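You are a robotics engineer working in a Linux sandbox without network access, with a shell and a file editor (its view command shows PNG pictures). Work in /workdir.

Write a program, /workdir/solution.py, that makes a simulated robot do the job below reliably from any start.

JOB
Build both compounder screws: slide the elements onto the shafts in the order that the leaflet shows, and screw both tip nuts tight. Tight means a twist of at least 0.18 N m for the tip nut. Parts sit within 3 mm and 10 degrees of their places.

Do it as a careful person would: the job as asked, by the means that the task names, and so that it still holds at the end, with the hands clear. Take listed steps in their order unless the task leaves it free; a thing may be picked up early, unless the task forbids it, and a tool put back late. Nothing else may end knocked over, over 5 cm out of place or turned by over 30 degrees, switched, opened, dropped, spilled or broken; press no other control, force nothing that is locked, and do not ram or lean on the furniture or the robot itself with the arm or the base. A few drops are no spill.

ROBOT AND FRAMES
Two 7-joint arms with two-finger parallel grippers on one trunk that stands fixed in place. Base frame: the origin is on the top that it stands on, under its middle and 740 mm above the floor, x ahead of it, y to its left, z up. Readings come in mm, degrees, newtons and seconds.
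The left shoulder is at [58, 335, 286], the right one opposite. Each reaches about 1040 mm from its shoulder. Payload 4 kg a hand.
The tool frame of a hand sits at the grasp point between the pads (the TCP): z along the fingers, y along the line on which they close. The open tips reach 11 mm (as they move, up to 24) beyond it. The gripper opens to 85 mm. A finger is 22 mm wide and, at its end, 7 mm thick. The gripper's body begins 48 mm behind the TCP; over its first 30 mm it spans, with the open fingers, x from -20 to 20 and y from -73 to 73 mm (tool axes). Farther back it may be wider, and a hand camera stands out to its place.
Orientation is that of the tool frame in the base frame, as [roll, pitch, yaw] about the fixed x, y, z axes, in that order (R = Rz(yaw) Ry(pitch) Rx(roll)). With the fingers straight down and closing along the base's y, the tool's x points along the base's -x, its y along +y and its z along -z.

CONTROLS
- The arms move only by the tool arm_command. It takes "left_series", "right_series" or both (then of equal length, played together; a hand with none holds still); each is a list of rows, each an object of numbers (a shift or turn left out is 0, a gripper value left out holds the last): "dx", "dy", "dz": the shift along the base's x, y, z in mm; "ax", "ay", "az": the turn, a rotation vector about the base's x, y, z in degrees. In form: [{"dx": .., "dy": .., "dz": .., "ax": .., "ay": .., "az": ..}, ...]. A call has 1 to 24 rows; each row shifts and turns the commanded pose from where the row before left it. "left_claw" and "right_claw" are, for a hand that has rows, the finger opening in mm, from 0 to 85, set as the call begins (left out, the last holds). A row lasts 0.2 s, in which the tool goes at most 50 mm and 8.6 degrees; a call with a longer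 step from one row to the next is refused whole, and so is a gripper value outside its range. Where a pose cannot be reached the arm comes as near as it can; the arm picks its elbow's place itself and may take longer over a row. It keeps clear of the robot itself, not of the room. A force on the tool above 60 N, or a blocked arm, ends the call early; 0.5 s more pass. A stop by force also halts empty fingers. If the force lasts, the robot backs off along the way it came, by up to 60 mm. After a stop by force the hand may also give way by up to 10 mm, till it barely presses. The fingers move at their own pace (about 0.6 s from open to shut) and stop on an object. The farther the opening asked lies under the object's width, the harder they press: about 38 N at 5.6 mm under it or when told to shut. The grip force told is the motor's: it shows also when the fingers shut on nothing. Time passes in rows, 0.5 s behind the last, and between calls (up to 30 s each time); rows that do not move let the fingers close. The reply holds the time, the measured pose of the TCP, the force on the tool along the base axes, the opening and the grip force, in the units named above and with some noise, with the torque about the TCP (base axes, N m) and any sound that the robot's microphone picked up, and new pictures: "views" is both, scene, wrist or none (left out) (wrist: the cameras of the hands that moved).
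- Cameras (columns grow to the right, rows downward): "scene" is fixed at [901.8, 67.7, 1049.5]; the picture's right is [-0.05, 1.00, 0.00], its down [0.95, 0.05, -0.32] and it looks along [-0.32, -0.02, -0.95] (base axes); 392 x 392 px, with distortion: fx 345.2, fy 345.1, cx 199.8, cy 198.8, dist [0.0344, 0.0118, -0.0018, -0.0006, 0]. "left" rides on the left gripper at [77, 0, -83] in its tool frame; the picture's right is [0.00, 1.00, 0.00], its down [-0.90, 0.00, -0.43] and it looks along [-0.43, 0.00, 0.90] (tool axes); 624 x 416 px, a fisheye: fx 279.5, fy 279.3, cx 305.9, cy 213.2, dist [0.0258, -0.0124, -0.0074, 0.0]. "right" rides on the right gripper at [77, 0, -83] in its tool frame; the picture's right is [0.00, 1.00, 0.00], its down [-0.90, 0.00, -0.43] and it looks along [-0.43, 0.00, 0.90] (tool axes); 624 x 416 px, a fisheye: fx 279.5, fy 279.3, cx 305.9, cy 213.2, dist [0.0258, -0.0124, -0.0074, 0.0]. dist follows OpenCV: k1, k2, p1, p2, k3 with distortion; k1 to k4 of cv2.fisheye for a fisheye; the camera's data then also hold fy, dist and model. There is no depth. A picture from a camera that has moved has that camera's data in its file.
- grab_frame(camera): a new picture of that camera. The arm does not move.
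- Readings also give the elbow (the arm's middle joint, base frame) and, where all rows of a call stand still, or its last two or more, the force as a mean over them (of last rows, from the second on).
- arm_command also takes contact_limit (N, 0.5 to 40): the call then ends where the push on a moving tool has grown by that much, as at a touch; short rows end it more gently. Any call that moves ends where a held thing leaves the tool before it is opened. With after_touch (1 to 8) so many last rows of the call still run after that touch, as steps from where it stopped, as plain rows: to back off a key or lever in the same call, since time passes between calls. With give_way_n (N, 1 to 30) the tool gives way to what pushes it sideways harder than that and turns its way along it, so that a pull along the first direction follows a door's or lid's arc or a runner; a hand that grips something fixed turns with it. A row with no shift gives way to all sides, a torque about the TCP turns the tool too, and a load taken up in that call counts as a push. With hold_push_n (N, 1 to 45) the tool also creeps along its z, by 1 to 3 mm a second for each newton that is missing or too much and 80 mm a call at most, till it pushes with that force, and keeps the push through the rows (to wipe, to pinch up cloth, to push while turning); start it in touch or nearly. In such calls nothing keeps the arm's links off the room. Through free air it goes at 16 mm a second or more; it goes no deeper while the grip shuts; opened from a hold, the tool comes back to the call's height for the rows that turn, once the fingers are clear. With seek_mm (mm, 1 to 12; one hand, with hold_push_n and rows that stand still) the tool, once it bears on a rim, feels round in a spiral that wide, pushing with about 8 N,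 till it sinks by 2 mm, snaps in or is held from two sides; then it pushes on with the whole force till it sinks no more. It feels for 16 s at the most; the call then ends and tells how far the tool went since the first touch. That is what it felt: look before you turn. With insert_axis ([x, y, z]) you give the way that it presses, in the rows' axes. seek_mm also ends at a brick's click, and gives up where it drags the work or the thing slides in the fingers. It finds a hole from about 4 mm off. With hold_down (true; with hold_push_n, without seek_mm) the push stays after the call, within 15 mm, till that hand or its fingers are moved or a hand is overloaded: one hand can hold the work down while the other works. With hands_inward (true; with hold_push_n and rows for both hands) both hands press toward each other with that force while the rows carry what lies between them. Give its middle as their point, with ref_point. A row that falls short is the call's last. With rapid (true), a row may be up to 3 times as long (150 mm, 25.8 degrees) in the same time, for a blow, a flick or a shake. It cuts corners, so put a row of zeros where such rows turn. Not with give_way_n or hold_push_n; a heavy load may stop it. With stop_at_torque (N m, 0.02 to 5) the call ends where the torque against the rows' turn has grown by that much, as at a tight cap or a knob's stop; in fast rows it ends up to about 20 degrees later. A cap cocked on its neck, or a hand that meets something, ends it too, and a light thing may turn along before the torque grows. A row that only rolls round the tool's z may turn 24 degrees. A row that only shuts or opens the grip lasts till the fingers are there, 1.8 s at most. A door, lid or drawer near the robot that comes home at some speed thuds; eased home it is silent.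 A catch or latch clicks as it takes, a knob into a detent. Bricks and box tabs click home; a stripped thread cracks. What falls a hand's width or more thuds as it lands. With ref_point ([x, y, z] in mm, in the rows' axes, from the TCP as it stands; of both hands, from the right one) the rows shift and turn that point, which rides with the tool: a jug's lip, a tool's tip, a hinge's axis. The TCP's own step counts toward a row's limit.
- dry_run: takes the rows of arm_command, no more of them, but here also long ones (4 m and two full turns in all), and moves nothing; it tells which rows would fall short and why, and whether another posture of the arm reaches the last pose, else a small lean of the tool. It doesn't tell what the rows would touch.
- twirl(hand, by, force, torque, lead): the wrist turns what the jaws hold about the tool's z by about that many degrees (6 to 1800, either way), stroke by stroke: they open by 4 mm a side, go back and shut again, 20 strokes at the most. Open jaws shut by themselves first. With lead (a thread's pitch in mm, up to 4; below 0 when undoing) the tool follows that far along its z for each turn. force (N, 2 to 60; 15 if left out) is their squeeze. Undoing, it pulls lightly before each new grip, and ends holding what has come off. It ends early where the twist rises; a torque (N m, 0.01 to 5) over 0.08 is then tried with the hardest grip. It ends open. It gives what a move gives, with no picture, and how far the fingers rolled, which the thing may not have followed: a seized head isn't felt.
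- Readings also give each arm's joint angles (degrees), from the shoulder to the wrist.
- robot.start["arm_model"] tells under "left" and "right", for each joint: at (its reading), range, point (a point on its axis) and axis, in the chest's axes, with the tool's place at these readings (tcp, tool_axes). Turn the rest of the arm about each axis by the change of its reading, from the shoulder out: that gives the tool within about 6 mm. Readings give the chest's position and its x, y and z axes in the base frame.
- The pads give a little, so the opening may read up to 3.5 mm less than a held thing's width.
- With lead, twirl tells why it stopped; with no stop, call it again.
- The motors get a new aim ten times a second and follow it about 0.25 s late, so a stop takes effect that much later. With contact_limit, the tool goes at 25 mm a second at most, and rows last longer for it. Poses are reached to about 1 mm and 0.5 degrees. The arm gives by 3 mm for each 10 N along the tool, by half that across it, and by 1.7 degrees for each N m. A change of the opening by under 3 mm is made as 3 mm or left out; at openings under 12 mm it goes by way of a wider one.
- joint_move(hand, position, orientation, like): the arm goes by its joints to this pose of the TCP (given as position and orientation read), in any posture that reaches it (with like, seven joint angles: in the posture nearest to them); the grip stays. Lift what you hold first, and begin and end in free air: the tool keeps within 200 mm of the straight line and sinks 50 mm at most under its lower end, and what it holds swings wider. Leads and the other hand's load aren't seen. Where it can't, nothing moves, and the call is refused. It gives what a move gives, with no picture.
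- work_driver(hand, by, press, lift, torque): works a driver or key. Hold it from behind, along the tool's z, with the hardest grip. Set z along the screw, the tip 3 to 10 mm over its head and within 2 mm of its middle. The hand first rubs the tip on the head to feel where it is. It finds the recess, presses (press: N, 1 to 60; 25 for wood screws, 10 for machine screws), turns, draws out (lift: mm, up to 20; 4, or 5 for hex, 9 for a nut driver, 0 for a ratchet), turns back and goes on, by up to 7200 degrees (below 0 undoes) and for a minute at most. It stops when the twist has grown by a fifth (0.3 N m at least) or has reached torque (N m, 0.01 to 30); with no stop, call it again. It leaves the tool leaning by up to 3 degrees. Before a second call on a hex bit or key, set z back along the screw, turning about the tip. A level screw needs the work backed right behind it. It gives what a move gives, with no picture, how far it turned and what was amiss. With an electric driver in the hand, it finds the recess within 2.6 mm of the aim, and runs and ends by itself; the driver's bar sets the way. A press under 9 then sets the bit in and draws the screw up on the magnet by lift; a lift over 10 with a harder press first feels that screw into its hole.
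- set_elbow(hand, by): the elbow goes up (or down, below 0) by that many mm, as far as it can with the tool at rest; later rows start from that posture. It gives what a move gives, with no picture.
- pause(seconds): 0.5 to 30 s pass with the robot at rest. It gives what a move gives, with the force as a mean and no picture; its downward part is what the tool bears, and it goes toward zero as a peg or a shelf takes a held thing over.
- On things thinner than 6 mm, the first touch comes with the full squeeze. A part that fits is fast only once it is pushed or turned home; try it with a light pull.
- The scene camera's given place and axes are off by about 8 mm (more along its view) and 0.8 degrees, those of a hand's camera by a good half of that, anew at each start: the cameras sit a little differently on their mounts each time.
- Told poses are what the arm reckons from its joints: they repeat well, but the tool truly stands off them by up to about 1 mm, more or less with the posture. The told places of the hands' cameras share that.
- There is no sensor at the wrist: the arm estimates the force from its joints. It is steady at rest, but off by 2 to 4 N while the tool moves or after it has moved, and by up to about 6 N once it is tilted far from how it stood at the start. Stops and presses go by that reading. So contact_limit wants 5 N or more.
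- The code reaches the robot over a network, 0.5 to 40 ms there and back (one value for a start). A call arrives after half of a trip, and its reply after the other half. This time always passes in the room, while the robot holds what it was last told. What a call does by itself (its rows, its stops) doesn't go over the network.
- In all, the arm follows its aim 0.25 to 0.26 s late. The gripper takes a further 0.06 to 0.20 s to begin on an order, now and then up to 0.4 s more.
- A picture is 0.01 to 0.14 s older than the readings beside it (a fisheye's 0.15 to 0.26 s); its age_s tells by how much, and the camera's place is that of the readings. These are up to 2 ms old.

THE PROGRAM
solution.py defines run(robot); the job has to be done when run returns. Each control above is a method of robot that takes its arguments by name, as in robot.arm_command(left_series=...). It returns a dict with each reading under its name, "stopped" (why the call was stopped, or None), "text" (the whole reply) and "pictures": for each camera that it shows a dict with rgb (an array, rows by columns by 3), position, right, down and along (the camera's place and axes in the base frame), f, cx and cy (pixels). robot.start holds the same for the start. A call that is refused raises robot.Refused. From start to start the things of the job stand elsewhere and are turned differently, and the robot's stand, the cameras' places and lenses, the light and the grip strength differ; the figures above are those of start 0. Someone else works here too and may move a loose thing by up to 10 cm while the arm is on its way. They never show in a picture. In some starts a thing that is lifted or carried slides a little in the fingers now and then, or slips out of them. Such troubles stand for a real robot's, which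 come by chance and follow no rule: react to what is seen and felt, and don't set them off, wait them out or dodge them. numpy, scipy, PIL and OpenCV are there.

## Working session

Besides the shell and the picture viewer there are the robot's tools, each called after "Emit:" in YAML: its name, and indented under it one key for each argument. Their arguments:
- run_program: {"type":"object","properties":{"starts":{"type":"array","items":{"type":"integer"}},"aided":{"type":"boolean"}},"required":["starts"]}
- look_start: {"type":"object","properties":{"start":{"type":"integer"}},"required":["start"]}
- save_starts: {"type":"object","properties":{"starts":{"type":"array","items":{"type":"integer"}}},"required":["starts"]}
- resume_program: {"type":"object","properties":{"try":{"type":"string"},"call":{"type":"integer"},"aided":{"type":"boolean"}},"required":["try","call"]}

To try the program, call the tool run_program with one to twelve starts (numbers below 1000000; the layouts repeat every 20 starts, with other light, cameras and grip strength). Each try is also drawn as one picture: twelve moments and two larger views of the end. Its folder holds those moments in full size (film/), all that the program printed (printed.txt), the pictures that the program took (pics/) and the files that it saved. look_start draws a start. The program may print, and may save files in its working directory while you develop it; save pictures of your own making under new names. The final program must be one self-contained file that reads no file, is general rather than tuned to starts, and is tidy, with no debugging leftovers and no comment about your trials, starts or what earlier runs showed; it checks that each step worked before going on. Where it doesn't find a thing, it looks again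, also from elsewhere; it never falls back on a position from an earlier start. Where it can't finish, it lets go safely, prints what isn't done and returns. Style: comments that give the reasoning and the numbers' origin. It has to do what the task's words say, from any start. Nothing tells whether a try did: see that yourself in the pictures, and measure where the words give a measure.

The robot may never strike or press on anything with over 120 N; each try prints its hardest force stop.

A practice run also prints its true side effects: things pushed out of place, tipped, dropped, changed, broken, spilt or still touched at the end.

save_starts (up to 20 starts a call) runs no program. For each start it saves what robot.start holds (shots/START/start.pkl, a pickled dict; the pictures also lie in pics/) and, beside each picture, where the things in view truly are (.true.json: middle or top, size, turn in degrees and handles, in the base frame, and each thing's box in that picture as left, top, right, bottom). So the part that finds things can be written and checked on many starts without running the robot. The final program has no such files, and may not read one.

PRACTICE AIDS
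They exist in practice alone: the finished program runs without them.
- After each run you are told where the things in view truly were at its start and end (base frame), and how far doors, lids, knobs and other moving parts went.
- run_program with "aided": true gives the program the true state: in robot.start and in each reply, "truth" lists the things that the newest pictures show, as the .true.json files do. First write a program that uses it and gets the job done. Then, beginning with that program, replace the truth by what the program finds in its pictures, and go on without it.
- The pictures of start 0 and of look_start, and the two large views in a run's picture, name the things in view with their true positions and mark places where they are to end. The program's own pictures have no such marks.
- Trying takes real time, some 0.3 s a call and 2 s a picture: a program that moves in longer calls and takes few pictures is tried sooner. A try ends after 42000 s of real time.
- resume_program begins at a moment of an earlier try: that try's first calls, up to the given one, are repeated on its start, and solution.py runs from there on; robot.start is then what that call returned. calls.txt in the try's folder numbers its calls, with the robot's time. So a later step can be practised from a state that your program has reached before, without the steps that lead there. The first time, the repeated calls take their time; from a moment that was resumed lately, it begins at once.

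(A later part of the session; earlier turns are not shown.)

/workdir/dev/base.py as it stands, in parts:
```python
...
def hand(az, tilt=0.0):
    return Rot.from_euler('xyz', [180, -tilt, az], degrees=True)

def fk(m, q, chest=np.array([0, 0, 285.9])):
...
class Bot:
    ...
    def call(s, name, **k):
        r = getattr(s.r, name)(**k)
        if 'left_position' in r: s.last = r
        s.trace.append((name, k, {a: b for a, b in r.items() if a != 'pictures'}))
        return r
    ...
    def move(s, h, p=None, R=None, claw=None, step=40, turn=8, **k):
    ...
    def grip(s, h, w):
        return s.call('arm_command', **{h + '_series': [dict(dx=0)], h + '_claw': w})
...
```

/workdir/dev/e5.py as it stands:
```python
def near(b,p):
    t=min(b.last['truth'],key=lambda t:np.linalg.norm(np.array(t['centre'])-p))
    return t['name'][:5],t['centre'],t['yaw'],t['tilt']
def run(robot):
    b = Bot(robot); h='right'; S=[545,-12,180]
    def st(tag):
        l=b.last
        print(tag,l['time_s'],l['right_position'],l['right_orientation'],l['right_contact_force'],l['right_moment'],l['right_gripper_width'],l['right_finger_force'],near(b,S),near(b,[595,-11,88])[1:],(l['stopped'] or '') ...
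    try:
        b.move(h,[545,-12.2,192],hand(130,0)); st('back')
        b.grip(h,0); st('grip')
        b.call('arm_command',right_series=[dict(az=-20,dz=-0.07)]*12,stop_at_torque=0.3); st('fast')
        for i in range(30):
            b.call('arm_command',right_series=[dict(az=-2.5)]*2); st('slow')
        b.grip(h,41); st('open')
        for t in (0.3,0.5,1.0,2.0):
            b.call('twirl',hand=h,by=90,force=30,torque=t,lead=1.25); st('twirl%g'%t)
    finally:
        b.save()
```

```bash
cd /workdir; python3 -c "
import pickle
T=pickle.load(open('runs/007_start0/trace.pkl','rb'))
for i in (0,2,10,16,17,18,20): print(T[i][2]['right_joint angles'],T[i][2]['right_elbow'],[ (k,v) for k,v in T[i][2].items() if k.startswith('right ')])
"
python3 - <<'E'
s=open('/workdir/dev/e5.py').read()
s=s.replace("        for i in range(30):\n","        b.grip(h,41); b.move(h,[545,-12.2,191.3],hand(0,0)); b.move(h,[545,-12.2,191.3],hand(110,0)); b.grip(h,0)\n        b.call('arm_command',right_series=[dict(az=-20,dz=-0.07)]*3,stop_at_torque=0.3); st('fast')\n        for i in range(18):\n")
open('/workdir/dev/e5.py','w').write(s)
E
cat dev/base.py dev/e5.py > solution.py
```

```text
[18.3, 45.5, -31.3, 65.7, 22.7, 74.3, 82.4] [345.0, -242.1, 583.0] [("right joints allow a turn about the tool's z of", [300.0, -110.0])]
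[61.8, 55.2, 69.2, 67.3, -50.1, 87.5, -111.9] [233.0, -26.9, 520.9] [("right joints allow a turn about the tool's z of", [70.0, -340.0])]
[63.2, 57.8, 75.7, 68.0, -55.5, 90.3, -148.7] [230.9, -14.1, 505.0] [("right joints allow a turn about the tool's z of", [30.0, -360.0])]
[64.4, 63.8, 87.5, 67.9, -65.1, 97.6, -175.4] [235.0, 7.9, 466.0] [("right joints allow a turn about the tool's z of", [0.0, -360.0])]
[62.0, 78.8, 115.2, 68.3, -89.0, 117.4, -175.6] [267.0, 29.0, 362.0] [("right joints allow a turn about the tool's z of", [0.0, -350.0])]
[62.2, 78.9, 115.3, 68.6, -89.0, 117.3, -175.6] [266.0, 29.0, 360.9] [("right joints allow a turn about the tool's z of", [0.0, -350.0])]
[62.9, 78.9, 115.7, 71.4, -88.8, 116.5, -175.3] [260.9, 32.0, 361.0] [("right joints allow a turn about the tool's z of", [0.0, -350.0])]
```

Emit:
resume_program:
  try: "006_start0"
  call: 31
  aided: true

```text
start 0: the program ran to its end; ended at 285 s after 31 calls; force stops 0; side effects: none; picture: runs/008_start0/film.png
truly, at the start (base frame, mm): screw shaft stand middle [595.0, -11.0, 88.0], turned 2.0 degrees; long conveying element middle [201.0, -78.0, 19.0], turned 171.0 degrees; long conveying element middle [574.0, 169.0, 15.0], turned -75.0 degrees; short conveying element middle [283.0, -146.0, 13.0], turned -122.0 degrees; short conveying element middle [266.0, -322.0, 9.0], turned -58.0 degrees; kneading block middle [248.0, -219.0, 17.0], turned 37.0 degrees; kneading block middle [746.0, 397.0, 17.0], turned 41.0 degrees; long conveying element middle [321.0, -46.0, 19.0], turned 176.0 degrees; long conveying element middle [664.0, 364.0, 19.0], turned -42.0 degrees; toothed mixing element middle [784.0, 231.0, 12.0], turned 41.0 degrees; toothed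 mixing element middle [848.0, 331.0, 12.0], turned 157.0 degrees; short conveying element middle [648.0, 299.0, 13.0], turned 42.0 degrees; short conveying element middle [409.0, -147.0, 13.0], turned -41.0 degrees; tip nut middle [724.0, 179.0, 18.0], turned 41.0 degrees; tip nut middle [498.0, -143.0, 14.0], turned -123.0 degrees; compounder screw leaflet middle [272.0, 279.0, 133.0], turned 41.0 degrees
truly, at the end (base frame, mm): screw shaft stand middle [595.0, -11.0, 88.0], turned 2.0 degrees; long conveying element middle [201.0, -78.0, 19.0], turned 171.0 degrees; long conveying element middle [574.0, 169.0, 15.0], turned -75.0 degrees; short conveying element middle [283.0, -146.0, 13.0], turned -122.0 degrees; short conveying element middle [266.0, -322.0, 9.0], turned -58.0 degrees; kneading block middle [248.0, -219.0, 17.0], turned 37.0 degrees; kneading block middle [746.0, 397.0, 17.0], turned 41.0 degrees; long conveying element middle [321.0, -46.0, 19.0], turned 176.0 degrees; long conveying element middle [664.0, 364.0, 19.0], turned -42.0 degrees; toothed mixing element middle [784.0, 231.0, 12.0], turned 41.0 degrees; toothed mixing element middle [848.0, 331.0, 12.0], turned 157.0 degrees; short conveying element middle [648.0, 299.0, 13.0], turned 42.0 degrees; short conveying element middle [409.0, -147.0, 13.0], turned -41.0 degrees; tip nut middle [724.0, 179.0, 18.0], turned 41.0 degrees; tip nut middle [545.0, -12.0, 178.0], turned -124.0 degrees; compounder screw leaflet middle [272.0, 279.0, 133.0], turned 41.0 degrees
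```

```bash
cd /workdir; d=$(ls -d runs/* | tail -1); echo $d; cut -c1-320 $d/printed.txt | sed 's/\.0,/,/g; s/ *$//' 
```

```text
runs/008_start0
back 195.1 [546.1, -12.5, 192.3] [179.9, 0, 130.1] [1, -0.4, -1.1] [0.15, 0.18, -0.05] 40.8 0.0 ('tip n', [545, -12, 180.0], -132, 0) ([595, -11, 88.0], 2, 0)  {}
grip 196.0 [545.4, -13, 192.4] [-179.9, 0, 130.1] [-1.1, -1.6, -0.5] [0.07, 0.24, 0.07] 26.8 37.4 ('tip n', [545, -12, 180.0], -132, 0) ([595, -11, 88.0], 2, 0)  {}
fast 200.0 [545.3, -11.5, 191.6] [179.7, 0.1, -109.8] [-2.7, -0.5, 0.2] [0.2, 0.09, 0.0] 26.8 37.2 ('tip n', [545, -12, 179.0], -11, 0) ([595, -11, 88.0], 2, 0)  {}
fast 210.1 [544.7, -12.3, 191.3] [-179.8, -0.2, 49.9] [0.8, 0.3, 0.1] [0.01, 0.17, 0.04] 26.8 38.0 ('tip n', [545, -12, 179.0], -71, 0) ([595, -11, 88.0], 2, 0)  {}
slow 211.0 [544.7, -12.3, 191.3] [-179.8, -0.2, 44.9] [0.9, -0.6, -0.5] [0.12, 0.2, -0.04] 26.8 37.8 ('tip n', [545, -12, 179.0], -76, 0) ([595, -11, 88.0], 2, 0)  {}
slow 211.9 [544.7, -12.3, 191.3] [-179.8, -0.2, 40.0] [1.8, 1, -0.5] [-0.04, 0.31, 0.01] 26.8 37.8 ('tip n', [545, -12, 179.0], -81, 0) ([595, -11, 88.0], 2, 0)  {}
slow 212.8 [544.7, -12.3, 191.2] [-179.8, -0.2, 35.1] [1.1, -0.5, -0.4] [0.12, 0.13, 0.03] 26.8 38.1 ('tip n', [545, -12, 178.0], -86, 0) ([595, -11, 88.0], 2, 0)  {}
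slow 213.8 [544.7, -12.3, 191.2] [-179.8, -0.2, 30.2] [0.7, 0.6, -0.5] [-0.07, 0.06, 0.06] 26.8 38.1 ('tip n', [545, -12, 178.0], -91, 0) ([595, -11, 88.0], 2, 0)  {}
slow 214.7 [544.7, -12.3, 191.2] [-179.8, -0.2, 25.2] [0, -0.3, 0.4] [0.21, 0.16, 0.08] 26.8 37.5 ('tip n', [545, -12, 178.0], -96, 0) ([595, -11, 88.0], 2, 0)  {}
slow 215.6 [544.6, -12.3, 191.2] [-179.8, -0.2, 19.9] [0.4, 0.8, 0.0] [-0.02, 0.21, 0.16] 26.8 37.8 ('tip n', [545, -12, 178.0], -101, 0) ([595, -11, 88.0], 2, 0)  {}
slow 216.5 [544.6, -12.3, 191.2] [-179.8, -0.2, 15.0] [0, 0.2, 0.1] [0.07, 0.18, 0.17] 26.8 37.9 ('tip n', [545, -12, 178.0], -106, 0) ([595, -11, 88.0], 2, 0)  {}
slow 217.4 [544.7, -12.2, 191.2] [-179.7, 0.1, 10.3] [2, 0, 0.9] [0.16, 0.38, 0.14] 26.8 37.9 ('tip n', [545, -12, 178.0], -111, 0) ([595, -11, 88.0], 2, 0)  {}
slow 218.3 [544.7, -12.3, 191.1] [-179.7, 0.1, 5.5] [1.9, 0.4, -1.1] [0.12, 0.33, 0.17] 26.8 37.6 ('tip n', [545, -12, 178.0], -115, 0) ([595, -11, 88.0], 2, 0)  {}
slow 219.2 [544.7, -12.3, 191.1] [-179.7, 0.1, 0.3] [0.5, 0.6, 0.0] [-0.08, 0.31, 0.29] 26.8 37.3 ('tip n', [545, -12, 178.0], -121, 0) ([595, -11, 88.0], 2, 0)  {}
slow 220.1 [544.8, -12.2, 191.1] [-179.8, 0.1, -4.3] [0.6, -0.3, 0.3] [0.07, 0.27, 0.36] 26.8 37.7 ('tip n', [545, -12, 178.0], -124, 0) ([595, -11, 88.0], 2, 0)  {}
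slow 221.0 [544.8, -12.2, 191.1] [-179.8, 0, -9.3] [1.6, -0.6, -0.5] [0.21, 0.28, 0.23] 26.8 38.0 ('tip n', [545, -12, 178.0], -124, 0) ([595, -11, 88.0], 2, 0)  {}
slow 221.9 [544.7, -12.2, 191.1] [-179.8, 0, -14.6] [0.6, -0.9, -0.3] [0.19, 0.1, 0.2] 26.8 37.7 ('tip n', [545, -12, 178.0], -124, 0) ([595, -11, 88.0], 2, 0)  {}
slow 222.8 [544.7, -12.2, 191.1] [-179.8, 0, -19.5] [1, 0.2, 0.1] [0.09, 0.25, 0.24] 26.8 38.3 ('tip n', [545, -12, 178.0], -124, 0) ([595, -11, 88.0], 2, 0)  {}
slow 223.7 [545, -12.3, 191.1] [-179.9, 0, -24.3] [1.3, -0.7, 0.0] [0.16, 0.24, 0.29] 26.4 38.3 ('tip n', [545, -12, 178.0], -124, 0) ([595, -11, 88.0], 2, 0)  {}
slow 224.6 [544.6, -12.1, 191.1] [-179.9, -0.1, -29.4] [0.2, 0.5, 0.6] [0.01, 0.12, 0.21] 26.8 38.1 ('tip n', [545, -12, 178.0], -124, 0) ([595, -11, 88.0], 2, 0)  {}
slow 225.5 [544.3, -12, 191.0] [-179.9, -0.1, -34.7] [0, 0, 0.5] [0.15, 0.02, 0.27] 26.8 38.0 ('tip n', [545, -12, 178.0], -124, 0) ([595, -11, 88.0], 2, 0)  {}
slow 226.4 [544.3, -11.9, 191.0] [-179.9, -0.1, -39.9] [-0.4, -0.8, -0.2] [0.37, -0.01, 0.18] 26.8 37.0 ('tip n', [545, -12, 178.0], -124, 0) ([595, -11, 88.0], 2, 0)  {}
open 227.3 [544.3, -12, 191.0] [-179.9, -0.1, -39.9] [-0.7, -1, -0.4] [0.35, -0.05, 0.04] 40.8 0.1 ('tip n', [545, -12, 178.0], -124, 0) ([595, -11, 88.0], 2, 0)  {}
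twirl0.3 239.2 [544.6, -12.4, 190.8] [-179.9, -0.1, -48.7] [0.8, 0.2, -0.9] [0.06, 0.28, 0.07] 40.8 0.1 ('tip n', [545, -12, 178.0], -123, 0) ([595, -11, 88.0], 2, 0) the twist at the wrist rose to the torque asked for {'fingers rolled': 2.0}
twirl0.5 249.1 [545.5, -11.5, 190.8] [-179.8, 0.2, -138.7] [-0.2, -0.5, 0.7] [0.24, 0.07, -0.1] 40.8 0.0 ('tip n', [545, -12, 178.0], -124, 0) ([595, -11, 88.0], 2, 0)  {'fingers rolled': 90.0}
twirl1 270.9 [545.2, -12.3, 190.5] [179.9, -0.1, -108.0] [0.1, -0.7, -0.4] [0.11, 0.09, 0.0] 40.8 0.0 ('tip n', [545, -12, 178.0], -124, 0) ([595, -11, 88.0], 2, 0)  {'fingers rolled': 90.0}
twirl2 285.1 [544.7, -12.3, 190.6] [-180, 0.1, -137.7] [1.7, -0.7, 0.0] [0.28, 0.33, 0.06] 40.8 0.1 ('tip n', [545, -12, 178.0], -124, 0) ([595, -11, 88.0], 2, 0)  {'fingers rolled': 90.0}
```

```bash
cd /workdir
cat > dev/fitik.py <<'E'
import sys; sys.path.insert(0,'dev')
from base import *
from scipy.optimize import least_squares
M=pickle.load(open('shots/0/start.pkl','rb'))['arm_model']
D=[]
for run in ('004','005','006','008'):
    T=pickle.load(open(f'runs/{run}_start0/trace.pkl','rb'))
    for (n0,k0,r0),(n,k,r) in zip(T,T[1:]):
        for h in('left','right'):
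            if n=='arm_command' and h+'_series' in k and not r['stopped']:
                q0=np.array(r0[h+'_joint angles']);q1=np.array(r[h+'_joint angles'])
                if abs(q1-q0).max()>25 and min(q0[3],q1[3])>15: D.append((h,q0,q1,k[h+'_series']))
D=D[:24]+D[24:-10:3]+D[-10:]
print(len(D))
def sim(h,q,rows,w,k=0):
    q=q.copy(); m=M[h]
    p,R,_,_=fk(m,q); R=Rot.from_matrix(R)
    for r in rows:
        p=p+[r.get(a,0) for a in('dx','dy','dz')]; R=Rot.from_rotvec([r.get(a,0) for a in('ax','ay','az')],degrees=True)*R
        for _ in range(2):
            t,Mx,P,A=fk(m,q)
            e=np.r_[(p-t)/1000,(R*Rot.from_matrix(Mx).inv()).as_rotvec()]
            J=np.vstack([np.cross(A,t-P).T/1000,A.T])*w
            q+=np.degrees(w*(J.T@np.linalg.solve(J@J.T+1e-6*np.eye(6),e)))
    return q
for h,q0,q1,rows in D:
    q=sim(h,q0,rows,np.ones(7)); print(h[0],len(rows),'q3',q0[2],q1[2],q[2].round(1),'q7',q0[6],q1[6],q[6].round(1))
E
python3 dev/fitik.py
python3 - <<'E'
import sys; sys.path.insert(0,'/workdir/dev')
from base import *
np.set_printoptions(suppress=True,precision=1)
for s in (0,5):
  M=pickle.load(open(f'/workdir/shots/{s}/start.pkl','rb'))['arm_model']
  for h in M:
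    t,R,P,A=fk(M[h],np.zeros(7)); print(h,t,R.round(2).tolist()); print(P.round(1).tolist(),A.round(2).tolist())
E
```

```text
42
l 6 q3 -1.4 45.8 51.3 q7 -12.0 -55.2 -65.8
l 4 q3 44.3 -9.2 -14.5 q7 -55.6 -42.3 -50.1
l 4 q3 -12.6 27.5 32.1 q7 -38.4 -40.7 -46.3
l 4 q3 29.5 -22.2 -28.5 q7 -38.0 -31.1 -37.3
l 4 q3 -25.7 15.7 20.6 q7 -27.5 -35.9 -41.4
l 4 q3 20.1 -26.8 -35.0 q7 -31.8 -23.2 -30.1
l 4 q3 -29.8 -0.2 0.1 q7 -20.0 -35.1 -36.1
l 4 q3 9.1 -29.7 -39.4 q7 -34.6 -14.3 -20.0
l 5 q3 -31.1 12.1 14.4 q7 -12.2 -54.3 -59.8
l 4 q3 23.5 -19.9 -34.7 q7 -61.0 -22.2 -29.5
l 4 q3 -20.6 27.0 27.2 q7 -20.7 -63.4 -64.2
l 4 q3 32.0 -15.6 -27.6 q7 -63.0 -30.4 -38.0
l 5 q3 -16.8 -42.4 -43.4 q7 -28.3 7.2 6.7
l 6 q3 -42.4 10.5 11.0 q7 7.2 -38.6 -42.7
l 5 q3 10.8 1.5 -4.8 q7 -47.9 -49.8 -53.5
l 12 q3 1.7 -31.9 -32.1 q7 -49.8 47.2 47.0
l 6 q3 -31.6 -17.5 -17.8 q7 47.2 2.9 2.9
l 5 q3 -17.4 -3.8 -4.1 q7 3.0 -13.6 -13.7
l 5 q3 -3.7 7.1 9.9 q7 -13.5 -37.0 -35.6
l 12 q3 7.0 -26.0 -26.3 q7 -37.0 58.7 58.7
l 12 q3 -25.8 8.4 8.6 q7 58.5 -24.9 -25.4
l 5 q3 8.4 48.0 48.9 q7 -24.9 -63.0 -67.4
l 6 q3 47.8 3.4 -2.9 q7 -62.8 -20.3 -22.7
r 7 q3 -5.2 -8.7 -12.8 q7 108.6 128.8 128.5
l 12 q3 3.5 -16.0 -15.8 q7 -20.3 62.7 62.7
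l 12 q3 10.7 -13.7 -13.8 q7 -57.0 36.9 36.4
l 4 q3 15.6 8.1 8.1 q7 -65.0 -39.7 -39.8
l 4 q3 -6.4 -12.7 -12.9 q7 11.0 51.0 50.3
l 4 q3 6.6 1.7 1.5 q7 -63.8 -34.8 -34.9
l 5 q3 -5.2 -10.0 -10.0 q7 39.9 77.4 77.5
l 4 q3 7.2 2.9 2.9 q7 -37.6 -8.8 -8.7
l 6 q3 5.0 6.0 6.1 q7 -29.7 -30.9 -30.7
l 6 q3 -7.5 -8.9 -8.8 q7 39.7 41.2 41.3
l 9 q3 -8.9 -18.6 -18.6 q7 41.2 45.5 45.4
r 16 q3 -26.9 -2.4 -3.0 q7 70.7 -53.9 -54.1
r 5 q3 -2.4 -1.6 -2.0 q7 -53.8 -54.1 -54.4
r 6 q3 -1.1 -1.0 -1.6 q7 -54.1 -53.4 -53.7
r 12 q3 -1.1 -22.2 -22.1 q7 -26.8 54.9 54.6
r 12 q3 -31.3 69.7 25.4 q7 82.5 -111.5 -131.2
r 14 q3 69.6 48.3 48.2 q7 -111.6 -10.8 -10.9
r 14 q3 48.3 22.3 22.9 q7 -10.8 87.3 87.7
r 3 q3 22.4 66.5 36.4 q7 87.3 47.1 33.8
left [  59.9  328.5 1330.5] [[-1.0, 0.0, 0.0], [-0.0, -1.0, 0.0], [0.0, 0.0, 1.0]]
[[60.0, 330.0, 157.6], [60.0, 335.4, 285.9], [60.0, 341.7, 496.3], [59.9, 335.3, 706.7], [59.9, 328.9, 915.1], [59.9, 328.8, 1021.0], [59.9, 328.6, 1188.4]] [[0.0, 0.0, -1.0], [-0.0, 1.0, 0.0], [-0.0, 0.0, 1.0], [0.0, 1.0, -0.0], [-0.0, 0.0, 1.0], [-0.0, 1.0, -0.0], [0.0, 0.0, 1.0]]
right [  60.2 -328.6 1330.6] [[-1.0, 0.0, 0.0], [-0.0, -1.0, 0.0], [0.0, 0.0, 1.0]]
[[60.0, -330.0, 157.6], [60.0, -335.4, 285.9], [60.0, -341.8, 496.3], [60.0, -335.4, 706.7], [60.1, -329.1, 915.1], [60.1, -328.8, 1021.1], [60.1, -328.6, 1188.6]] [[0.0, 0.0, 1.0], [0.0, 1.0, 0.0], [-0.0, 0.0, -1.0], [0.0, 1.0, -0.0], [-0.0, -0.0, -1.0], [0.0, 1.0, -0.0], [-0.0, -0.0, -1.0]]
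left [  59.9  328.6 1330.5] [[-1.0, -0.0, -0.0], [0.0, -1.0, -0.0], [-0.0, -0.0, 1.0]]
[[60.0, 330.0, 157.6], [60.0, 335.4, 285.9], [59.9, 341.7, 496.4], [60.0, 335.4, 706.7], [60.0, 329.0, 915.1], [60.0, 328.8, 1021.0], [60.0, 328.6, 1188.5]] [[0.0, 0.0, -1.0], [-0.0, 1.0, 0.0], [-0.0, -0.0, 1.0], [0.0, 1.0, 0.0], [0.0, 0.0, 1.0], [0.0, 1.0, 0.0], [-0.0, -0.0, 1.0]]
right [  60.2 -328.6 1330.5] [[-1.0, 0.0, 0.0], [-0.0, -1.0, 0.0], [0.0, 0.0, 1.0]]
[[60.0, -330.0, 157.6], [60.1, -335.4, 285.9], [60.0, -341.7, 496.3], [60.1, -335.4, 706.7], [60.1, -329.0, 915.0], [60.1, -328.8, 1021.0], [60.1, -328.6, 1188.4]] [[0.0, 0.0, 1.0], [-0.0, 1.0, 0.0], [0.0, -0.0, -1.0], [-0.0, 1.0, -0.0], [0.0, -0.0, -1.0], [-0.0, 1.0, -0.0], [-0.0, -0.0, -1.0]]
```

```bash
cd /workdir; mkdir -p src
cat > src/00_head.py <<'E'
"""Builds both compounder screws: stacks the elements on the two shafts and tightens the tip nuts.

Lengths are in mm and angles in degrees, in the base frame unless said otherwise.

A hand pose is (x, y, z, azimuth, tilt). The jaws always close along a level line; azimuth is the
side on which the hand camera sits, and tilt leans the hand away from that side, camera on top.
"""
import itertools
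from dataclasses import dataclass, field

import cv2
import numpy as np
from scipy import ndimage
from scipy.optimize import least_squares
from scipy.spatial.transform import Rotation

# Sizes of the kit, measured on it.
HEIGHT = {"long": 30.0, "short": 18.0, "kneading": 25.0, "toothed": 16.0, "nut": 27.0}
WIDTH = {"long": 35.0, "short": 35.0, "kneading": 35.0, "toothed": 35.0, "nut": 27.0}
TRAY_FLOOR, TRAY_RIM = 4.0, 12.0
PLATE = (200.0, 90.0, 20.0)
SHAFT_OFFSET = 50.0                 # from the plate's middle, along its length
COLLAR_TOP, STUD_FOOT, STUD_TOP = 28.0, 165.0, 177.0
LEAFLET = (420.0, 193.0, 265.0)     # width, depth with its foot, height
LEAFLET_LEAN = 134.0                # the sheet's top edge lies this far behind its bottom edge

# Steps 2 to 7 of the leaflet, from the collar up; each step puts one element on each shaft.
ORDER = ("long", "short", "kneading", "long", "toothed", "short")

# The hand, from the robot's description (tool frame).
CAMERA_PLACE = np.array([77.0, 0.0, -83.0])
FINGER_TIP = 22.5                   # beyond the TCP, at openings of 27 to 50 mm
FINGER_HALF = 11.0
PALM = -48.0

UP = np.array([0.0, 0.0, 1.0])


class Setback(Exception):
    """A step did not work; the caller may try it another way."""


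def wrap(angle, period=360.0):
    return (angle + period / 2) % period - period / 2


def heading(angle):
    """Level unit vector(s) for an azimuth."""
    a = np.radians(angle)
    return np.stack([np.cos(a), np.sin(a), np.zeros_like(a)], -1)


def unit(v):
    return v / (np.linalg.norm(v, axis=-1, keepdims=True) + 1e-12)


def turn_matrix(rotvec):
    return Rotation.from_rotvec(rotvec, degrees=True).as_matrix()


def tool_axes(pose):
    """Rotation matrix (or matrices) of the tool for hand pose(s)."""
    pose = np.asarray(pose, float)
    side, tilt = heading(pose[..., 3]), np.radians(pose[..., 4:5])
    x = side * np.cos(tilt) + UP * np.sin(tilt)
    z = side * np.sin(tilt) - UP * np.cos(tilt)
    return np.stack([x, np.cross(z, x), z], -1)


def pose_with(point, place, azimuth, tilt):
    """The hand pose(s) that bring a point of the tool frame to a place."""
    azimuth, tilt = np.broadcast_arrays(azimuth, tilt)
    pose = np.zeros(azimuth.shape + (5,))
    pose[..., 3], pose[..., 4] = azimuth, tilt
    pose[..., :3] = place - np.einsum("...ij,...j->...i", tool_axes(pose), point)
    return pose


def raised(pose, by):
    pose = np.array(pose, float)
    pose[..., 2] += by
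    return pose


E
cat > src/30_arm.py <<'E'
# ---------------------------------------------------------------- the bench and the arms

@dataclass(eq=False)
class Part:
    kind: str
    foot: np.ndarray                # middle of its underside
    turn: float = 0.0               # azimuth of the bore's long axis, or of its own axis if lying
    lying: bool = False
    failures: int = 0
    clutter: np.ndarray = field(default_factory=lambda: np.zeros((0, 3)))


class Bench:
    """What is known of the things on the bench, and how far a point is from them."""

    def __init__(self):
        self.stand = None           # x, y, azimuth of the plate's length
        self.leaflet = None         # x, y of its bottom edge's middle, azimuth that it faces
        self.parts = []             # the loose ones
        self.arms = []

    def shaft(self, index, height=0.0):
        along = heading(self.stand[2]) * SHAFT_OFFSET * (2 * index - 1)
        return np.array([*self.stand[:2], height]) + along

    def distance(self, points, ignore=None):
        """To the nearest thing; ignore is a part or a shaft's index that the hand is to meet."""
        # Upright cylinders (x, y, radius, top): the trunk's post and the shoulders' columns first.
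        posts = [(0, 0, 55, 700)] + [(*arm.shoulder[:2], 55, arm.shoulder[2]) for arm in self.arms]
        posts += [(*p.foot[:2], 23, p.foot[2] + 35) if p.lying
                  else (*p.foot[:2], WIDTH[p.kind] / 2, p.foot[2] + HEIGHT[p.kind])
                  for p in self.parts if p is not ignore]
        for index in range(2 if self.stand is not None else 0):
            posts.append((*self.shaft(index)[:2], 62, PLATE[2]))
            if index != ignore:
                posts.append((*self.shaft(index)[:2], 18, STUD_FOOT + HEIGHT["nut"]))
        x, y, radius, top = np.array(posts, float).T
        aside = np.hypot(points[..., :1] - x, points[..., 1:2] - y) - radius
        nearest = np.hypot(np.maximum(aside, 0), np.maximum(points[..., 2:] - top, 0)).min(-1)
        return np.minimum(nearest, self.leaflet_distance(points))

    def leaflet_distance(self, points):
        if self.leaflet is None:
            return np.full(points.shape[:-1], np.inf)
        offset = points - [*self.leaflet[:2], 0]
        across = heading(self.leaflet[2] + 90)
        slope = UP * LEAFLET[2] - heading(self.leaflet[2]) * LEAFLET_LEAN
        u = np.clip(offset @ across, -LEAFLET[0] / 2, LEAFLET[0] / 2)
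        v = np.clip(offset @ slope / (slope @ slope), 0, 1)
        # 8 mm stand for the error of the leaflet's place.
        return np.linalg.norm(offset - u[..., None] * across - v[..., None] * slope, axis=-1) - 8


def hand_spheres(opening, loaded):
    """Spheres (x, y, z, radius; tool frame) round the hand. The first nine may go near the bench."""
    half = opening / 2
    low = [(x, s * (half + out), z, r) for s in (-1, 1)
           for x, out, z, r in ((-6, 3.5, 15, 7), (6, 3.5, 15, 7), (-5, 6, 0, 9), (5, 6, 0, 9))]
    low.append((0, 0, 12, 26) if loaded else low[0])
    links = [(0, s * y, z, r) for s in (-1, 1)
             for y, z, r in ((half + 10, -18, 14), (half + 20, -40, 20), (46, -66, 27))]
    cameras = [(86, 0, -95, 30), (55, 0, -175, 48)]
    wrist = [(0, 0, -72, 25)] + [(0, 0, -z, 48) for z in range(110, 320, 50)]
    return np.array(low + links + cameras + wrist, float)


class Arm:
    """One arm: its readings, its kinematics, and moves that keep clear of the bench's things."""

    LINK_RADIUS = 62.0              # the links are about 50 mm in radius; the rest is margin
    ROW_SHIFT, ROW_TURN = 40.0, 8.0  # a little under the limits of a row

    def __init__(self, robot, bench, side):
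        self.robot, self.bench, self.side = robot, bench, side
        self.reply = robot.start
        self.model = {k: np.array(v) for k, v in robot.start["arm_model"][side].items()}
        self.chest = np.array(robot.start["chest position"])
        point = self.model["point"]
        self.shoulder = self.chest + [*point[0, :2], point[1, 2]]
        ends = np.vstack([point[1::2], self.model["tcp"]])
        self.upper, self.fore, self.reach = np.linalg.norm(np.diff(ends, axis=0), axis=1)
        self.aim = self.measured()  # rows count from the commanded pose, which no reading gives
        self.mount = np.zeros(6)    # the camera's offset from its told place: shift, turn (tool frame)
        self.held = None
        self.random = np.random.default_rng(0)

    # Readings

    def read(self, name):
        return np.array(self.reply[f"{self.side}_{name}"], float)

    def measured(self):
        axes = Rotation.from_euler("xyz", self.read("orientation"), degrees=True).as_matrix()
        return self.read("position"), axes

    @property
    def pose(self):
        position, axes = self.aim
        azimuth = np.degrees(np.arctan2(axes[0, 1], -axes[1, 1]))
        return np.array([*position, azimuth, np.degrees(np.arctan2(axes[2, 0], -axes[2, 2]))])

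    @property
    def opening(self):
        return float(self.read("gripper_width"))

    def call(self, control, **arguments):
        reply = getattr(self.robot, control)(**arguments)
        for arm in self.bench.arms:
            arm.reply = reply
        return reply

    # Kinematics

    def chain(self, joints):
        """TCP, tool axes, and each joint's point and axis at these joint angles."""
        turn, shift, points, axes = np.eye(3), self.chest, [], []
        for point, axis, angle in zip(self.model["point"], unit(self.model["axis"]),
                                      joints - self.model["at"]):
            points.append(turn @ point + shift)
            axes.append(turn @ axis)
            turn = turn @ turn_matrix(axis * angle)
            shift = points[-1] - turn @ point
        return (turn @ self.model["tcp"] + shift, turn @ self.model["tool_axes"].T,
                np.array(points), np.array(axes))

    def predict(self, poses):
        """Elbows, wrists and degrees to spare along rows: the arm moves its joints the least."""
        joints, elbows, wrists, spare = self.read("joint angles"), [], [], []
        for pose in poses:
            for _ in range(3):
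                tcp, turn, points, axes = self.chain(joints)
                error = np.r_[(pose[:3] - tcp) / 1000,
                              Rotation.from_matrix(tool_axes(pose) @ turn.T).as_rotvec()]
                rates = np.hstack([np.cross(axes, tcp - points) / 1000, axes])
                step = rates @ np.linalg.solve(rates.T @ rates + 1e-4 * np.eye(6), error)
                joints = joints + np.degrees(step)
            elbows.append(points[3])
            wrists.append(points[5])
            low, high = self.model["range"].T
            spare.append(np.minimum(joints - low, high - joints).min())
        return np.array(elbows), np.array(wrists), np.array(spare)

    def posture(self, poses):
        """Elbows, wrists and degrees to spare at these poses, with the elbow straight up."""
        axes = tool_axes(poses)
        wrist = poses[:, :3] - self.reach * axes[..., 2]
        span = np.linalg.norm(wrist - self.shoulder, axis=1)
        line = unit(wrist - self.shoulder)
        hinge = unit(np.cross(UP, line))
        cosine = (span ** 2 - self.upper ** 2 - self.fore ** 2) / (2 * self.upper * self.fore)
        bend = np.degrees(np.arccos(np.clip(cosine, -1, 1)))
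        along = np.minimum((span ** 2 + self.upper ** 2 - self.fore ** 2) / (2 * span), self.upper)
        rise = np.sqrt(self.upper ** 2 - along ** 2)
        elbow = self.shoulder + line * along[:, None] + np.cross(line, hinge) * rise[:, None]
        forearm = unit(wrist - elbow)
        pivot = unit(np.cross(forearm, axes[..., 2]))
        swing, nod, roll = (np.degrees(np.arccos(np.clip((a * b).sum(1), -1, 1))) for a, b in
                            ((pivot, hinge), (forearm, axes[..., 2]), (pivot, -axes[..., 1])))
        # Besides the joints' ends, a straight elbow and a straight wrist are shunned: both are singular.
        end = self.model["range"][:, 1]
        spare = np.min([bend - 15, end[3] - 4 - bend, 140 - swing, nod - 15, end[5] - 5 - nod,
                        end[6] - 12 - roll], axis=0)
        return elbow, wrist, spare

    def link_points(self, elbow, wrist):
        """Points along the upper arm and the forearm."""
        share = np.linspace(0, 1, 9)[:, None]
        upper = self.shoulder + share[2:] * (elbow - self.shoulder)[:, None]
        return np.concatenate([upper, elbow[:, None] + share[2::2] * (wrist - elbow)[:, None]], 1)

    def clearance(self, poses, elbow, wrist, opening, loaded, ignore=None):
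        """The least gap at each pose between this arm and the things, the bench or the other arm."""
        spheres = hand_spheres(opening, loaded)
        hand = poses[:, None, :3] + np.einsum("nij,kj->nki", tool_axes(poses), spheres[:, :3])
        links = self.link_points(elbow, wrist)
        other = next(arm for arm in self.bench.arms if arm is not self)
        tcp, _, joints, _ = other.chain(other.read("joint angles"))
        body = np.vstack([other.link_points(joints[None, 3], joints[None, 5])[0, ::2],
                          np.linspace(joints[5], tcp, 5)])
        mine = np.concatenate([hand[:, -8:], links[:, ::2], poses[:, None, :3]], 1)
        apart = np.linalg.norm(mine[:, :, None] - body, axis=-1).min((1, 2))
        return np.min([(self.bench.distance(hand, ignore) - spheres[:, 3]).min(1),
                       (hand[:, 9:, 2] - spheres[9:, 3]).min(1),
                       self.bench.leaflet_distance(links).min(1) - self.LINK_RADIUS,
                       apart - 160], axis=0)     # two hands' half widths, cameras included

    def strain(self, poses, opening, loaded=False, ignore=None):
        """A cost that grows near joint ends and obstacles; infinite where a pose can't be taken."""
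        elbow, wrist, spare = self.posture(poses)
        cost = np.full(len(poses), np.inf)
        able = spare > 0
        gap = self.clearance(poses[able], elbow[able], wrist[able], opening, loaded, ignore)
        cost[able] = np.where(gap > 2, np.exp(-spare[able] / 12) + 2 * np.exp(-gap / 8), np.inf)
        return cost

    # Moves

    def steps(self, corners, shift=ROW_SHIFT):
        """Poses, one a row, along straight legs through the corners."""
        poses = []
        for a, b in zip(corners, corners[1:]):
            count = max(np.linalg.norm(b[:3] - a[:3]) / shift,
                        np.linalg.norm(b[3:] - a[3:]) / self.ROW_TURN, 1)
            poses += list(np.linspace(a, b, int(np.ceil(count)) + 1)[1:])
        return np.array(poses)

    def route(self, goal, opening, ignore):
        """Corners of a free way to the goal: straight if it can be, else over random corners."""
        def margins(poses):
            elbow, wrist, spare = self.posture(poses)
            if spare.min() < -15:
                return np.array([spare.min(), 0.0])
            gap = self.clearance(poses, elbow, wrist, opening, self.held is not None, ignore)
            return np.array([spare.min(), gap.min()])

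        start = self.pose
        # A way can't keep more room than its own ends have.
        needed = np.minimum([0, 15], margins(np.array([start, goal])) - 1)
        turn = wrap(goal[3] - start[3])
        ways = []
        for attempt in range(1500):
            end = np.array(goal, float)
            end[3] = start[3] + turn - (attempt % 2) * np.copysign(360, turn)
            corners = [start, end]
            if attempt > 1:
                spread = min(attempt / 300, 1.5)
                shares = np.sort(self.random.uniform(-0.3, 1.3, (2, 1)).clip(0, 1), axis=0)
                via = start + shares * (end - start)
                via += self.random.normal(size=(2, 5)) * [90, 90, 0, 25, 12] * spread
                via[:, 2] += self.random.uniform(0, 1, 2) * np.maximum(370 - via[:, 2], 0)
                via[:, 4] = via[:, 4].clip(-20, 65)
                corners = [start, *via, end]
            if (margins(self.steps(corners, shift=15)) >= needed).all():
                ways.append(corners)
                if attempt == 0 or len(ways) == 8:
                    break
        if not ways:
            raise Setback(f"the {self.side} arm finds no free way")
        return min(ways, key=lambda corners: len(self.steps(corners)))

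    def play(self, poses, **options):
        """Sends poses as rows, and returns whether they ran to their end."""
        position, axes = self.aim
        rows = []
        for pose in poses:
            turn = Rotation.from_matrix(tool_axes(pose) @ axes.T).as_rotvec(degrees=True)
            values = np.r_[pose[:3] - position, turn].round(4).tolist()
            rows.append(dict(zip(("dx", "dy", "dz", "ax", "ay", "az"), values)))
            position, axes = np.array(pose[:3]), tool_axes(pose)
        reply = self.call("arm_command", **{f"{self.side}_series": rows}, **options)
        # The tool wanders by about 0.5 mm round its aim, so a reading corrects the aim in part only;
        # after a stop or a row that fell short, the aim is where the tool got.
        at, turned = self.measured()
        ended = not reply["stopped"] and np.linalg.norm(at - position) < 4
        slip = Rotation.from_matrix(turned @ axes.T).as_rotvec(degrees=True)
        ended = ended and np.linalg.norm(slip) < 2.5
        gain = 0.15 if ended else 1.0
        self.aim = position + gain * (at - position), turn_matrix(gain * slip) @ axes
        return ended

    def lift_elbow(self):
        self.call("set_elbow", hand=self.side, by=300)
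        self.aim = self.measured()

    def travel(self, goal, opening=None, ignore=None):
        """Goes to a pose through free air, raising the elbow wherever the rows would let it sag."""
        options = {} if opening is None else {f"{self.side}_claw": float(opening)}
        widest = max(self.opening, opening or 0)
        for _ in range(3):
            poses = self.steps(self.route(goal, widest, ignore))
            ended = True
            while len(poses) and ended:
                count = self.safe_rows(poses[:24], widest, ignore)
                if count < min(len(poses), 4):
                    self.lift_elbow()
                    count = max(self.safe_rows(poses[:24], widest, ignore), 2)
                ended = self.play(poses[:count], **options)
                poses = poses[count:]
            sag = self.posture(self.pose[None])[0][0, 2] - self.read("elbow")[2]
            if sag > 14:
                self.lift_elbow()
            if ended:
                return
            if self.reply["stopped"]:
                break
        raise Setback(f"the {self.side} arm did not get there: {self.reply['stopped'] or 'out of reach'}")

    def safe_rows(self, poses, opening, ignore):
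        """How many of these rows keep nearly the room that was planned with the elbow up."""
        loaded = self.held is not None
        elbow, wrist, spare = self.predict(poses)
        gap = self.clearance(poses, elbow, wrist, opening, loaded, ignore)
        high, wrist, _ = self.posture(poses)
        planned = self.clearance(poses, high, wrist, opening, loaded, ignore)
        good = (gap > np.minimum(planned - 4, 20)) & (spare > 4) & (elbow[:, 2] > high[:, 2] - 70)
        return int(np.cumprod(good).sum())

    def line(self, goal, speed=120.0, **options):
        """Goes straight to a pose nearby at speed (mm/s); returns whether it got there."""
        start, goal = self.pose, np.array(goal, float)
        goal[3] = start[3] + wrap(goal[3] - start[3])
        poses = self.steps([start, goal], shift=speed * 0.2)
        return all(self.play(poses[i:i + 24], **options) for i in range(0, len(poses), 24))

    def grip(self, opening):
        self.call("arm_command", **{f"{self.side}_series": [{"dx": 0}],
                                    f"{self.side}_claw": float(opening)})
        return self.opening

    def look(self):
        """A picture from the hand, once it has settled: pictures lag the readings by up to 0.26 s."""
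        reply = self.call("arm_command", **{f"{self.side}_series": [{"dx": 0}]}, views="wrist")
        return View(reply["pictures"][self.side], self.measured(), self.mount)

    def vantages(self, target, distance, slant=(0, 30), count=1):
        """Up to count easy, unlike poses that show the target from so far and so many degrees aslant."""
        azimuth, side = self.random.uniform(0, 360, (2, 1500))
        tilt = self.random.uniform(0, 50, 1500)
        angle = np.radians(self.random.uniform(*slant, 1500))[:, None]
        back = heading(side) * np.sin(angle) + UP * np.cos(angle)
        poses = pose_with(CAMERA_PLACE, target + back * distance, azimuth, tilt)
        # The free middle of the picture lies 12 degrees from the tool's z, toward the fingers.
        sight = np.einsum("nij,ni->nj", tool_axes(poses), -back) @ [-0.21, 0, 0.98]
        poses = poses[(sight > np.cos(np.radians(18))) & (poses[:, 2] > 70)]
        cost = self.strain(poses, self.opening, self.held is not None)
        now = self.pose
        cost += np.linalg.norm(poses[:, :3] - now[:3], axis=1) / 1500
        cost += (abs(wrap(poses[:, 3] - now[3])) + abs(poses[:, 4] - now[4])) / 400
        chosen = []
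        while len(chosen) < count and np.isfinite(cost).any():
            best = poses[np.argmin(cost)]
            chosen.append(best)
            cost += 2 * np.exp(-(wrap(poses[:, 3] - best[3]) / 45) ** 2)
        return chosen


E
cat > dev/aided.py <<'E'
import pickle
LOG = []
class View:
    def __init__(s, pic, tool, mount): s.pic = dict(pic); s.tool = tool

def grasp_point(tilt, lift=3.5):
    t = np.radians(np.asarray(tilt, float)); c, s = np.cos(t), np.sin(t)
    inset = np.maximum(2, FINGER_HALF - np.degrees(t) / 4.5)
    x = -FINGER_HALF + inset * c - lift * s
    z = FINGER_TIP + inset * s + lift * c
    return np.stack([x, 0 * x, z], -1)

def look_pose(target, az, tilt, foot, above):
    slant = np.radians(np.minimum(tilt, 25.0) if above > 0 else np.maximum(tilt - 15.0, 0))
    at = pose_with(foot, target + UP * abs(above), az, tilt)
    cam = at[..., :3] + tool_axes(at) @ CAMERA_PLACE - target
    at[..., :3] += heading(az) * (cam[..., 2] * np.tan(slant) - (cam * heading(az)).sum(-1))[..., None]
    return at

def run(robot):
    try: go(robot)
    finally:
        pickle.dump(LOG, open('log.pkl', 'wb')); print('\n' * 3 + ' ' * 2500)

def go(robot):
    bench = Bench(); L, R = bench.arms = [Arm(robot, bench, s) for s in ('left', 'right')]
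    KIND = {'lon': 'long', 'sho': 'short', 'kne': 'kneading', 'too': 'toothed', 'tip': 'nut'}
    seenkeys = set()
    def rec(pic, cam, tag, arm, truth, **k):
        p = dict(pic); p.update(cam=cam, tag=tag, truth=truth, tool=arm.measured() if arm else None, width=arm.opening if arm else None, **k); LOG.append(p)
    def look(arm, tag, **k):
        v = arm.look(); rec(v.pic, arm.side, tag, arm, arm.reply['truth'], **k)
    def say(arm, tag):
        r = arm.reply
        ex = {k: v for k, v in r.items() if not k.startswith(('left_', 'right_', 'chest', 'time', 'text', 'pic', 'truth', 'stopped', 'arm_m')) and 'allow' not in k}
        print(f"{r['time_s']:.0f} {arm.side[0]} {tag}", arm.pose.round(1).tolist(), 'F', arm.read('contact_force').tolist(), 'w', arm.opening, arm.read('finger_force'), (r['stopped'] or '')[:90], ex or '')
    def near(p):
        return min([t for t in L.reply['truth'] if t['name'][:3] in KIND], key=lambda t: np.linalg.norm(np.array(t['centre']) - p))
    def sync():
        for t in L.reply['truth']:
            if 'stand' in t['name']: bench.stand = np.array([*t['centre'][:2], t['yaw']])
            if 'leaf' in t['name']: bench.leaflet = np.array([*(np.array(t['centre']) + heading(t['yaw'] - 90.) * 96)[:2], t['yaw'] - 90])
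    def scene(tag):
        r = robot.grab_frame(camera='scene'); rec(r['pictures']['scene'], 'scene', tag, None, r['truth'])
    for c in ('scene', 'left', 'right'): rec(robot.start['pictures'][c], c, 'start', {'left': L, 'right': R}.get(c), robot.start['truth'])
    sync()
    bench.parts = [Part(KIND[t['name'][:3]], np.array([*t['centre'][:2], t['foot_top_z'][0]]), t['yaw']) for t in robot.start['truth'] if t['name'][:3] in KIND]
    park = lambda a: np.array([450, np.sign(a.shoulder[1]) * 540, 350, np.sign(a.shoulder[1]) * 30, 0.])
    for a in (L, R):
        a.line(raised(a.pose, 360 - a.pose[2]))
    for a in (L, R):
        a.travel(park(a)); look(a, 'park'); sync()
    scene('park')
    if bench.leaflet is None:
        for a in (L, R):
            a.travel(np.array([430, np.sign(a.shoulder[1]) * 150, 350, 0, 0.])); look(a, 'park'); sync(); a.travel(park(a))
    print('leaflet', bench.leaflet, len(bench.parts))
    side = lambda p: L if np.cross(heading(bench.leaflet[2]), p.foot - [*bench.stand[:2], 0])[2] > 0 else R
    for a in (L, R):
        c = np.mean([p.foot for p in bench.parts if side(p) is a], axis=0)
        V = a.vantages(c, 270, count=4); V.sort(key=lambda p: wrap(p[3]))
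        for v in V: a.travel(v); look(a, 'survey'); say(a, 'survey')
        if a is L: a.travel(park(a))
    active = R
    AZ, TILT = [g.ravel() for g in np.meshgrid(np.arange(0., 360, 10), [0., 10, 20, 30, 40, 50])]
    seat = COLLAR_TOP
    for kind in ORDER + ('nut',):
        todo = [0, 1]; H = HEIGHT[kind]; W = WIDTH[kind]; tries = 0
        while todo and tries < 5:
            tries += 1
            best = (np.inf,)
            for part in [p for p in bench.parts if p.kind == kind]:
                a = side(part)
                if a is not active:
                    if any(side(p) is active for p in bench.parts if p.kind == kind): continue
                    active.travel(park(active)); active = a
                g = grasp_point(TILT)
                c = a.strain(pose_with(g, part.foot, AZ, TILT), W + 12, ignore=part) + a.strain(look_pose(part.foot + UP * H, AZ, TILT, g, 40), W + 12) + TILT / 60
                for t in L.reply['truth']:
                    if 'tray' in t['name']: TRAYS[t['name']] = t
                for t in TRAYS.values():
                    for fx in (-11, 11):
                        for fy in (-W / 2 - 14, -W / 2, W / 2, W / 2 + 14):
                            q = part.foot - t['centre'] + heading(AZ) * fx + heading(AZ + 90) * fy
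                            e = np.maximum(abs(q @ heading(t['yaw'])) - 133, abs(q @ heading(t['yaw'] + 90.)) - 125.5)
                            c = c + np.clip((e if part.foot[2] > 2 else -e) + 5, 0, 10) * .3
                for i in todo:
                    for k in ((0, 180) if kind != 'nut' else (0, 90, 180, 270)):
                        az = AZ + bench.stand[2] - part.turn + k
                        cc = c + a.strain(look_pose(bench.shaft(i, STUD_TOP), az, TILT, g, -25), W, True) + a.strain(pose_with(g, bench.shaft(i, 200), az, TILT), W, True, i) + a.strain(pose_with(g, bench.shaft(i, max(seat, 110)), az, TILT), W + 12, False, i)
                        j = np.argmin(cc)
                        if cc[j] < best[0]: best = (cc[j], part, a, i, AZ[j], TILT[j], k)
            if not np.isfinite(best[0]): print('NO PLAN', kind); break
            cost, part, a, i, az, tilt, k = best
            print('PLAN', kind, round(cost, 2), part.foot, a.side, i, az, tilt, k)
            try:
                g = grasp_point(tilt)
                a.travel(look_pose(part.foot + UP * H, az, tilt, g, 40), W + 12); look(a, 'look', kind=kind, foot=part.foot.copy())
                a.travel(pose_with(g, part.foot + UP * (H + 12), az, tilt), ignore=part); look(a, 'hover', kind=kind, foot=part.foot.copy())
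                t = min([t for t in a.reply['truth'] if KIND.get(t['name'][:3]) == kind], key=lambda t: np.linalg.norm(t['centre'] - part.foot))
                f = np.array([*t['centre'][:2], t['foot_top_z'][0]])
                if np.linalg.norm(f - part.foot) > 3:
                    print('MOVED', part.foot, t); part.foot, part.turn = f, t['yaw']; a.line(raised(a.pose, 30)); continue
                a.line(pose_with(g, part.foot, az, tilt), 25, contact_limit=8); say(a, 'down')
                a.grip(0); say(a, 'grip'); look(a, 'grip', kind=kind, foot=part.foot.copy())
                bench.parts.remove(part); a.held = part
                def inhand():
                    p, M = a.measured(); t = near(p); return (M.T @ (t['centre'] - p)).round(1).tolist(), round(wrap(t['yaw'] - a.pose[3]), 1), t['tilt']
                print('  inhand', inhand())
                p, M = a.measured(); foot = M.T @ (part.foot - p); foot[1] = 0
                a.line(raised(a.pose, 50)); print('  inhand', inhand()); sync()
                az2 = az + bench.stand[2] - part.turn + k
                a.travel(look_pose(bench.shaft(i, STUD_TOP), az2, tilt, foot, -25)); look(a, 'stand', kind=kind, shaft=i, seat=seat, hold=foot); print('  inhand', inhand()); sync()
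                a.travel(pose_with(foot, bench.shaft(i, STUD_TOP + 10), az2, tilt), ignore=i); look(a, 'over', kind=kind, shaft=i, seat=seat, hold=foot); sync(); print('  inhand', inhand())
                t = near(a.pose[:3]); p, M = a.measured(); foot = M.T @ (np.array(t['centre']) - UP * H / 2 - p)
                if kind != 'nut': az2 = a.pose[3] + wrap(bench.stand[2] - t['yaw'], 180)
                at = lambda z, d=0: pose_with(foot, bench.shaft(i, z) + d, az2, tilt)
                for d in [np.zeros(3)] + [heading(float(x)) * 1.3 for x in range(0, 360, 60)]:
                    a.line(at(STUD_TOP + 3, d), 40)
                    a.line(at(STUD_TOP - (9 if kind != 'nut' else 7), d), 7, contact_limit=6)
                    z = a.pose[2] - at(0)[2]; say(a, 'thread z=%.1f' % z)
                    if z < STUD_TOP - 2.5: break
                if kind != 'nut':
                    low = max(seat + 1, STUD_TOP - (foot[2] - PALM) / np.cos(np.radians(tilt)) + 4 * np.tan(np.radians(tilt)) + 5)
                    for _ in range(3):
                        ok = a.line(raised(a.pose, low - z), 20, contact_limit=10)
                        z = a.pose[2] - at(0)[2]; say(a, 'slide z=%.1f' % z)
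                        if ok: break
                    look(a, 'on', kind=kind, shaft=i, seat=seat)
                    a.grip(W + 12); say(a, 'open')
                else:
                    look(a, 'on', kind=kind, shaft=i, seat=seat)
                    if tilt == 0 and len(todo) == 2:
                        for _ in range(3):
                            a.call('twirl', hand=a.side, by=1800, force=20, torque=0.28, lead=1.25); a.aim = a.measured(); say(a, 'twirl'); print(near(a.pose[:3]))
                            if a.reply['stopped']: break
                        a.grip(0); m = []
                        for _ in range(8):
                            p = a.pose; p[3] -= 4; a.line(p); m.append(a.read('moment')[2])
                        print('twist', m, near(a.pose[:3]))
                    a.grip(W + 12)
                a.held = None
                a.line(raised(a.pose, 235 - a.pose[2]))
                V = a.vantages(bench.shaft(i, seat + H), max(180, 345 - seat - H), slant=(22, 35))
                a.travel(V[0]); look(a, 'check', kind=kind, shaft=i, seat=seat)
                t = near(bench.shaft(i, seat + H / 2)); print('  RESULT', t['name'], (t['centre'] - bench.shaft(i, seat + H / 2)).round(1), bench.stand, a.reply['time_s'])
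                todo.remove(i)
            except Setback as e:
                say(a, 'SETBACK ' + str(e)); look(a, 'setback'); scene('setback'); print([(t['name'][:5], t['centre'], t['tilt']) for t in a.reply['truth']]); a.held = None
                return
        seat += H
    active.travel(park(active)); scene('end'); say(active, 'end')
TRAYS = {}
E
cat src/00_head.py src/30_arm.py dev/aided.py > solution.py
```

```text
(no output)
```

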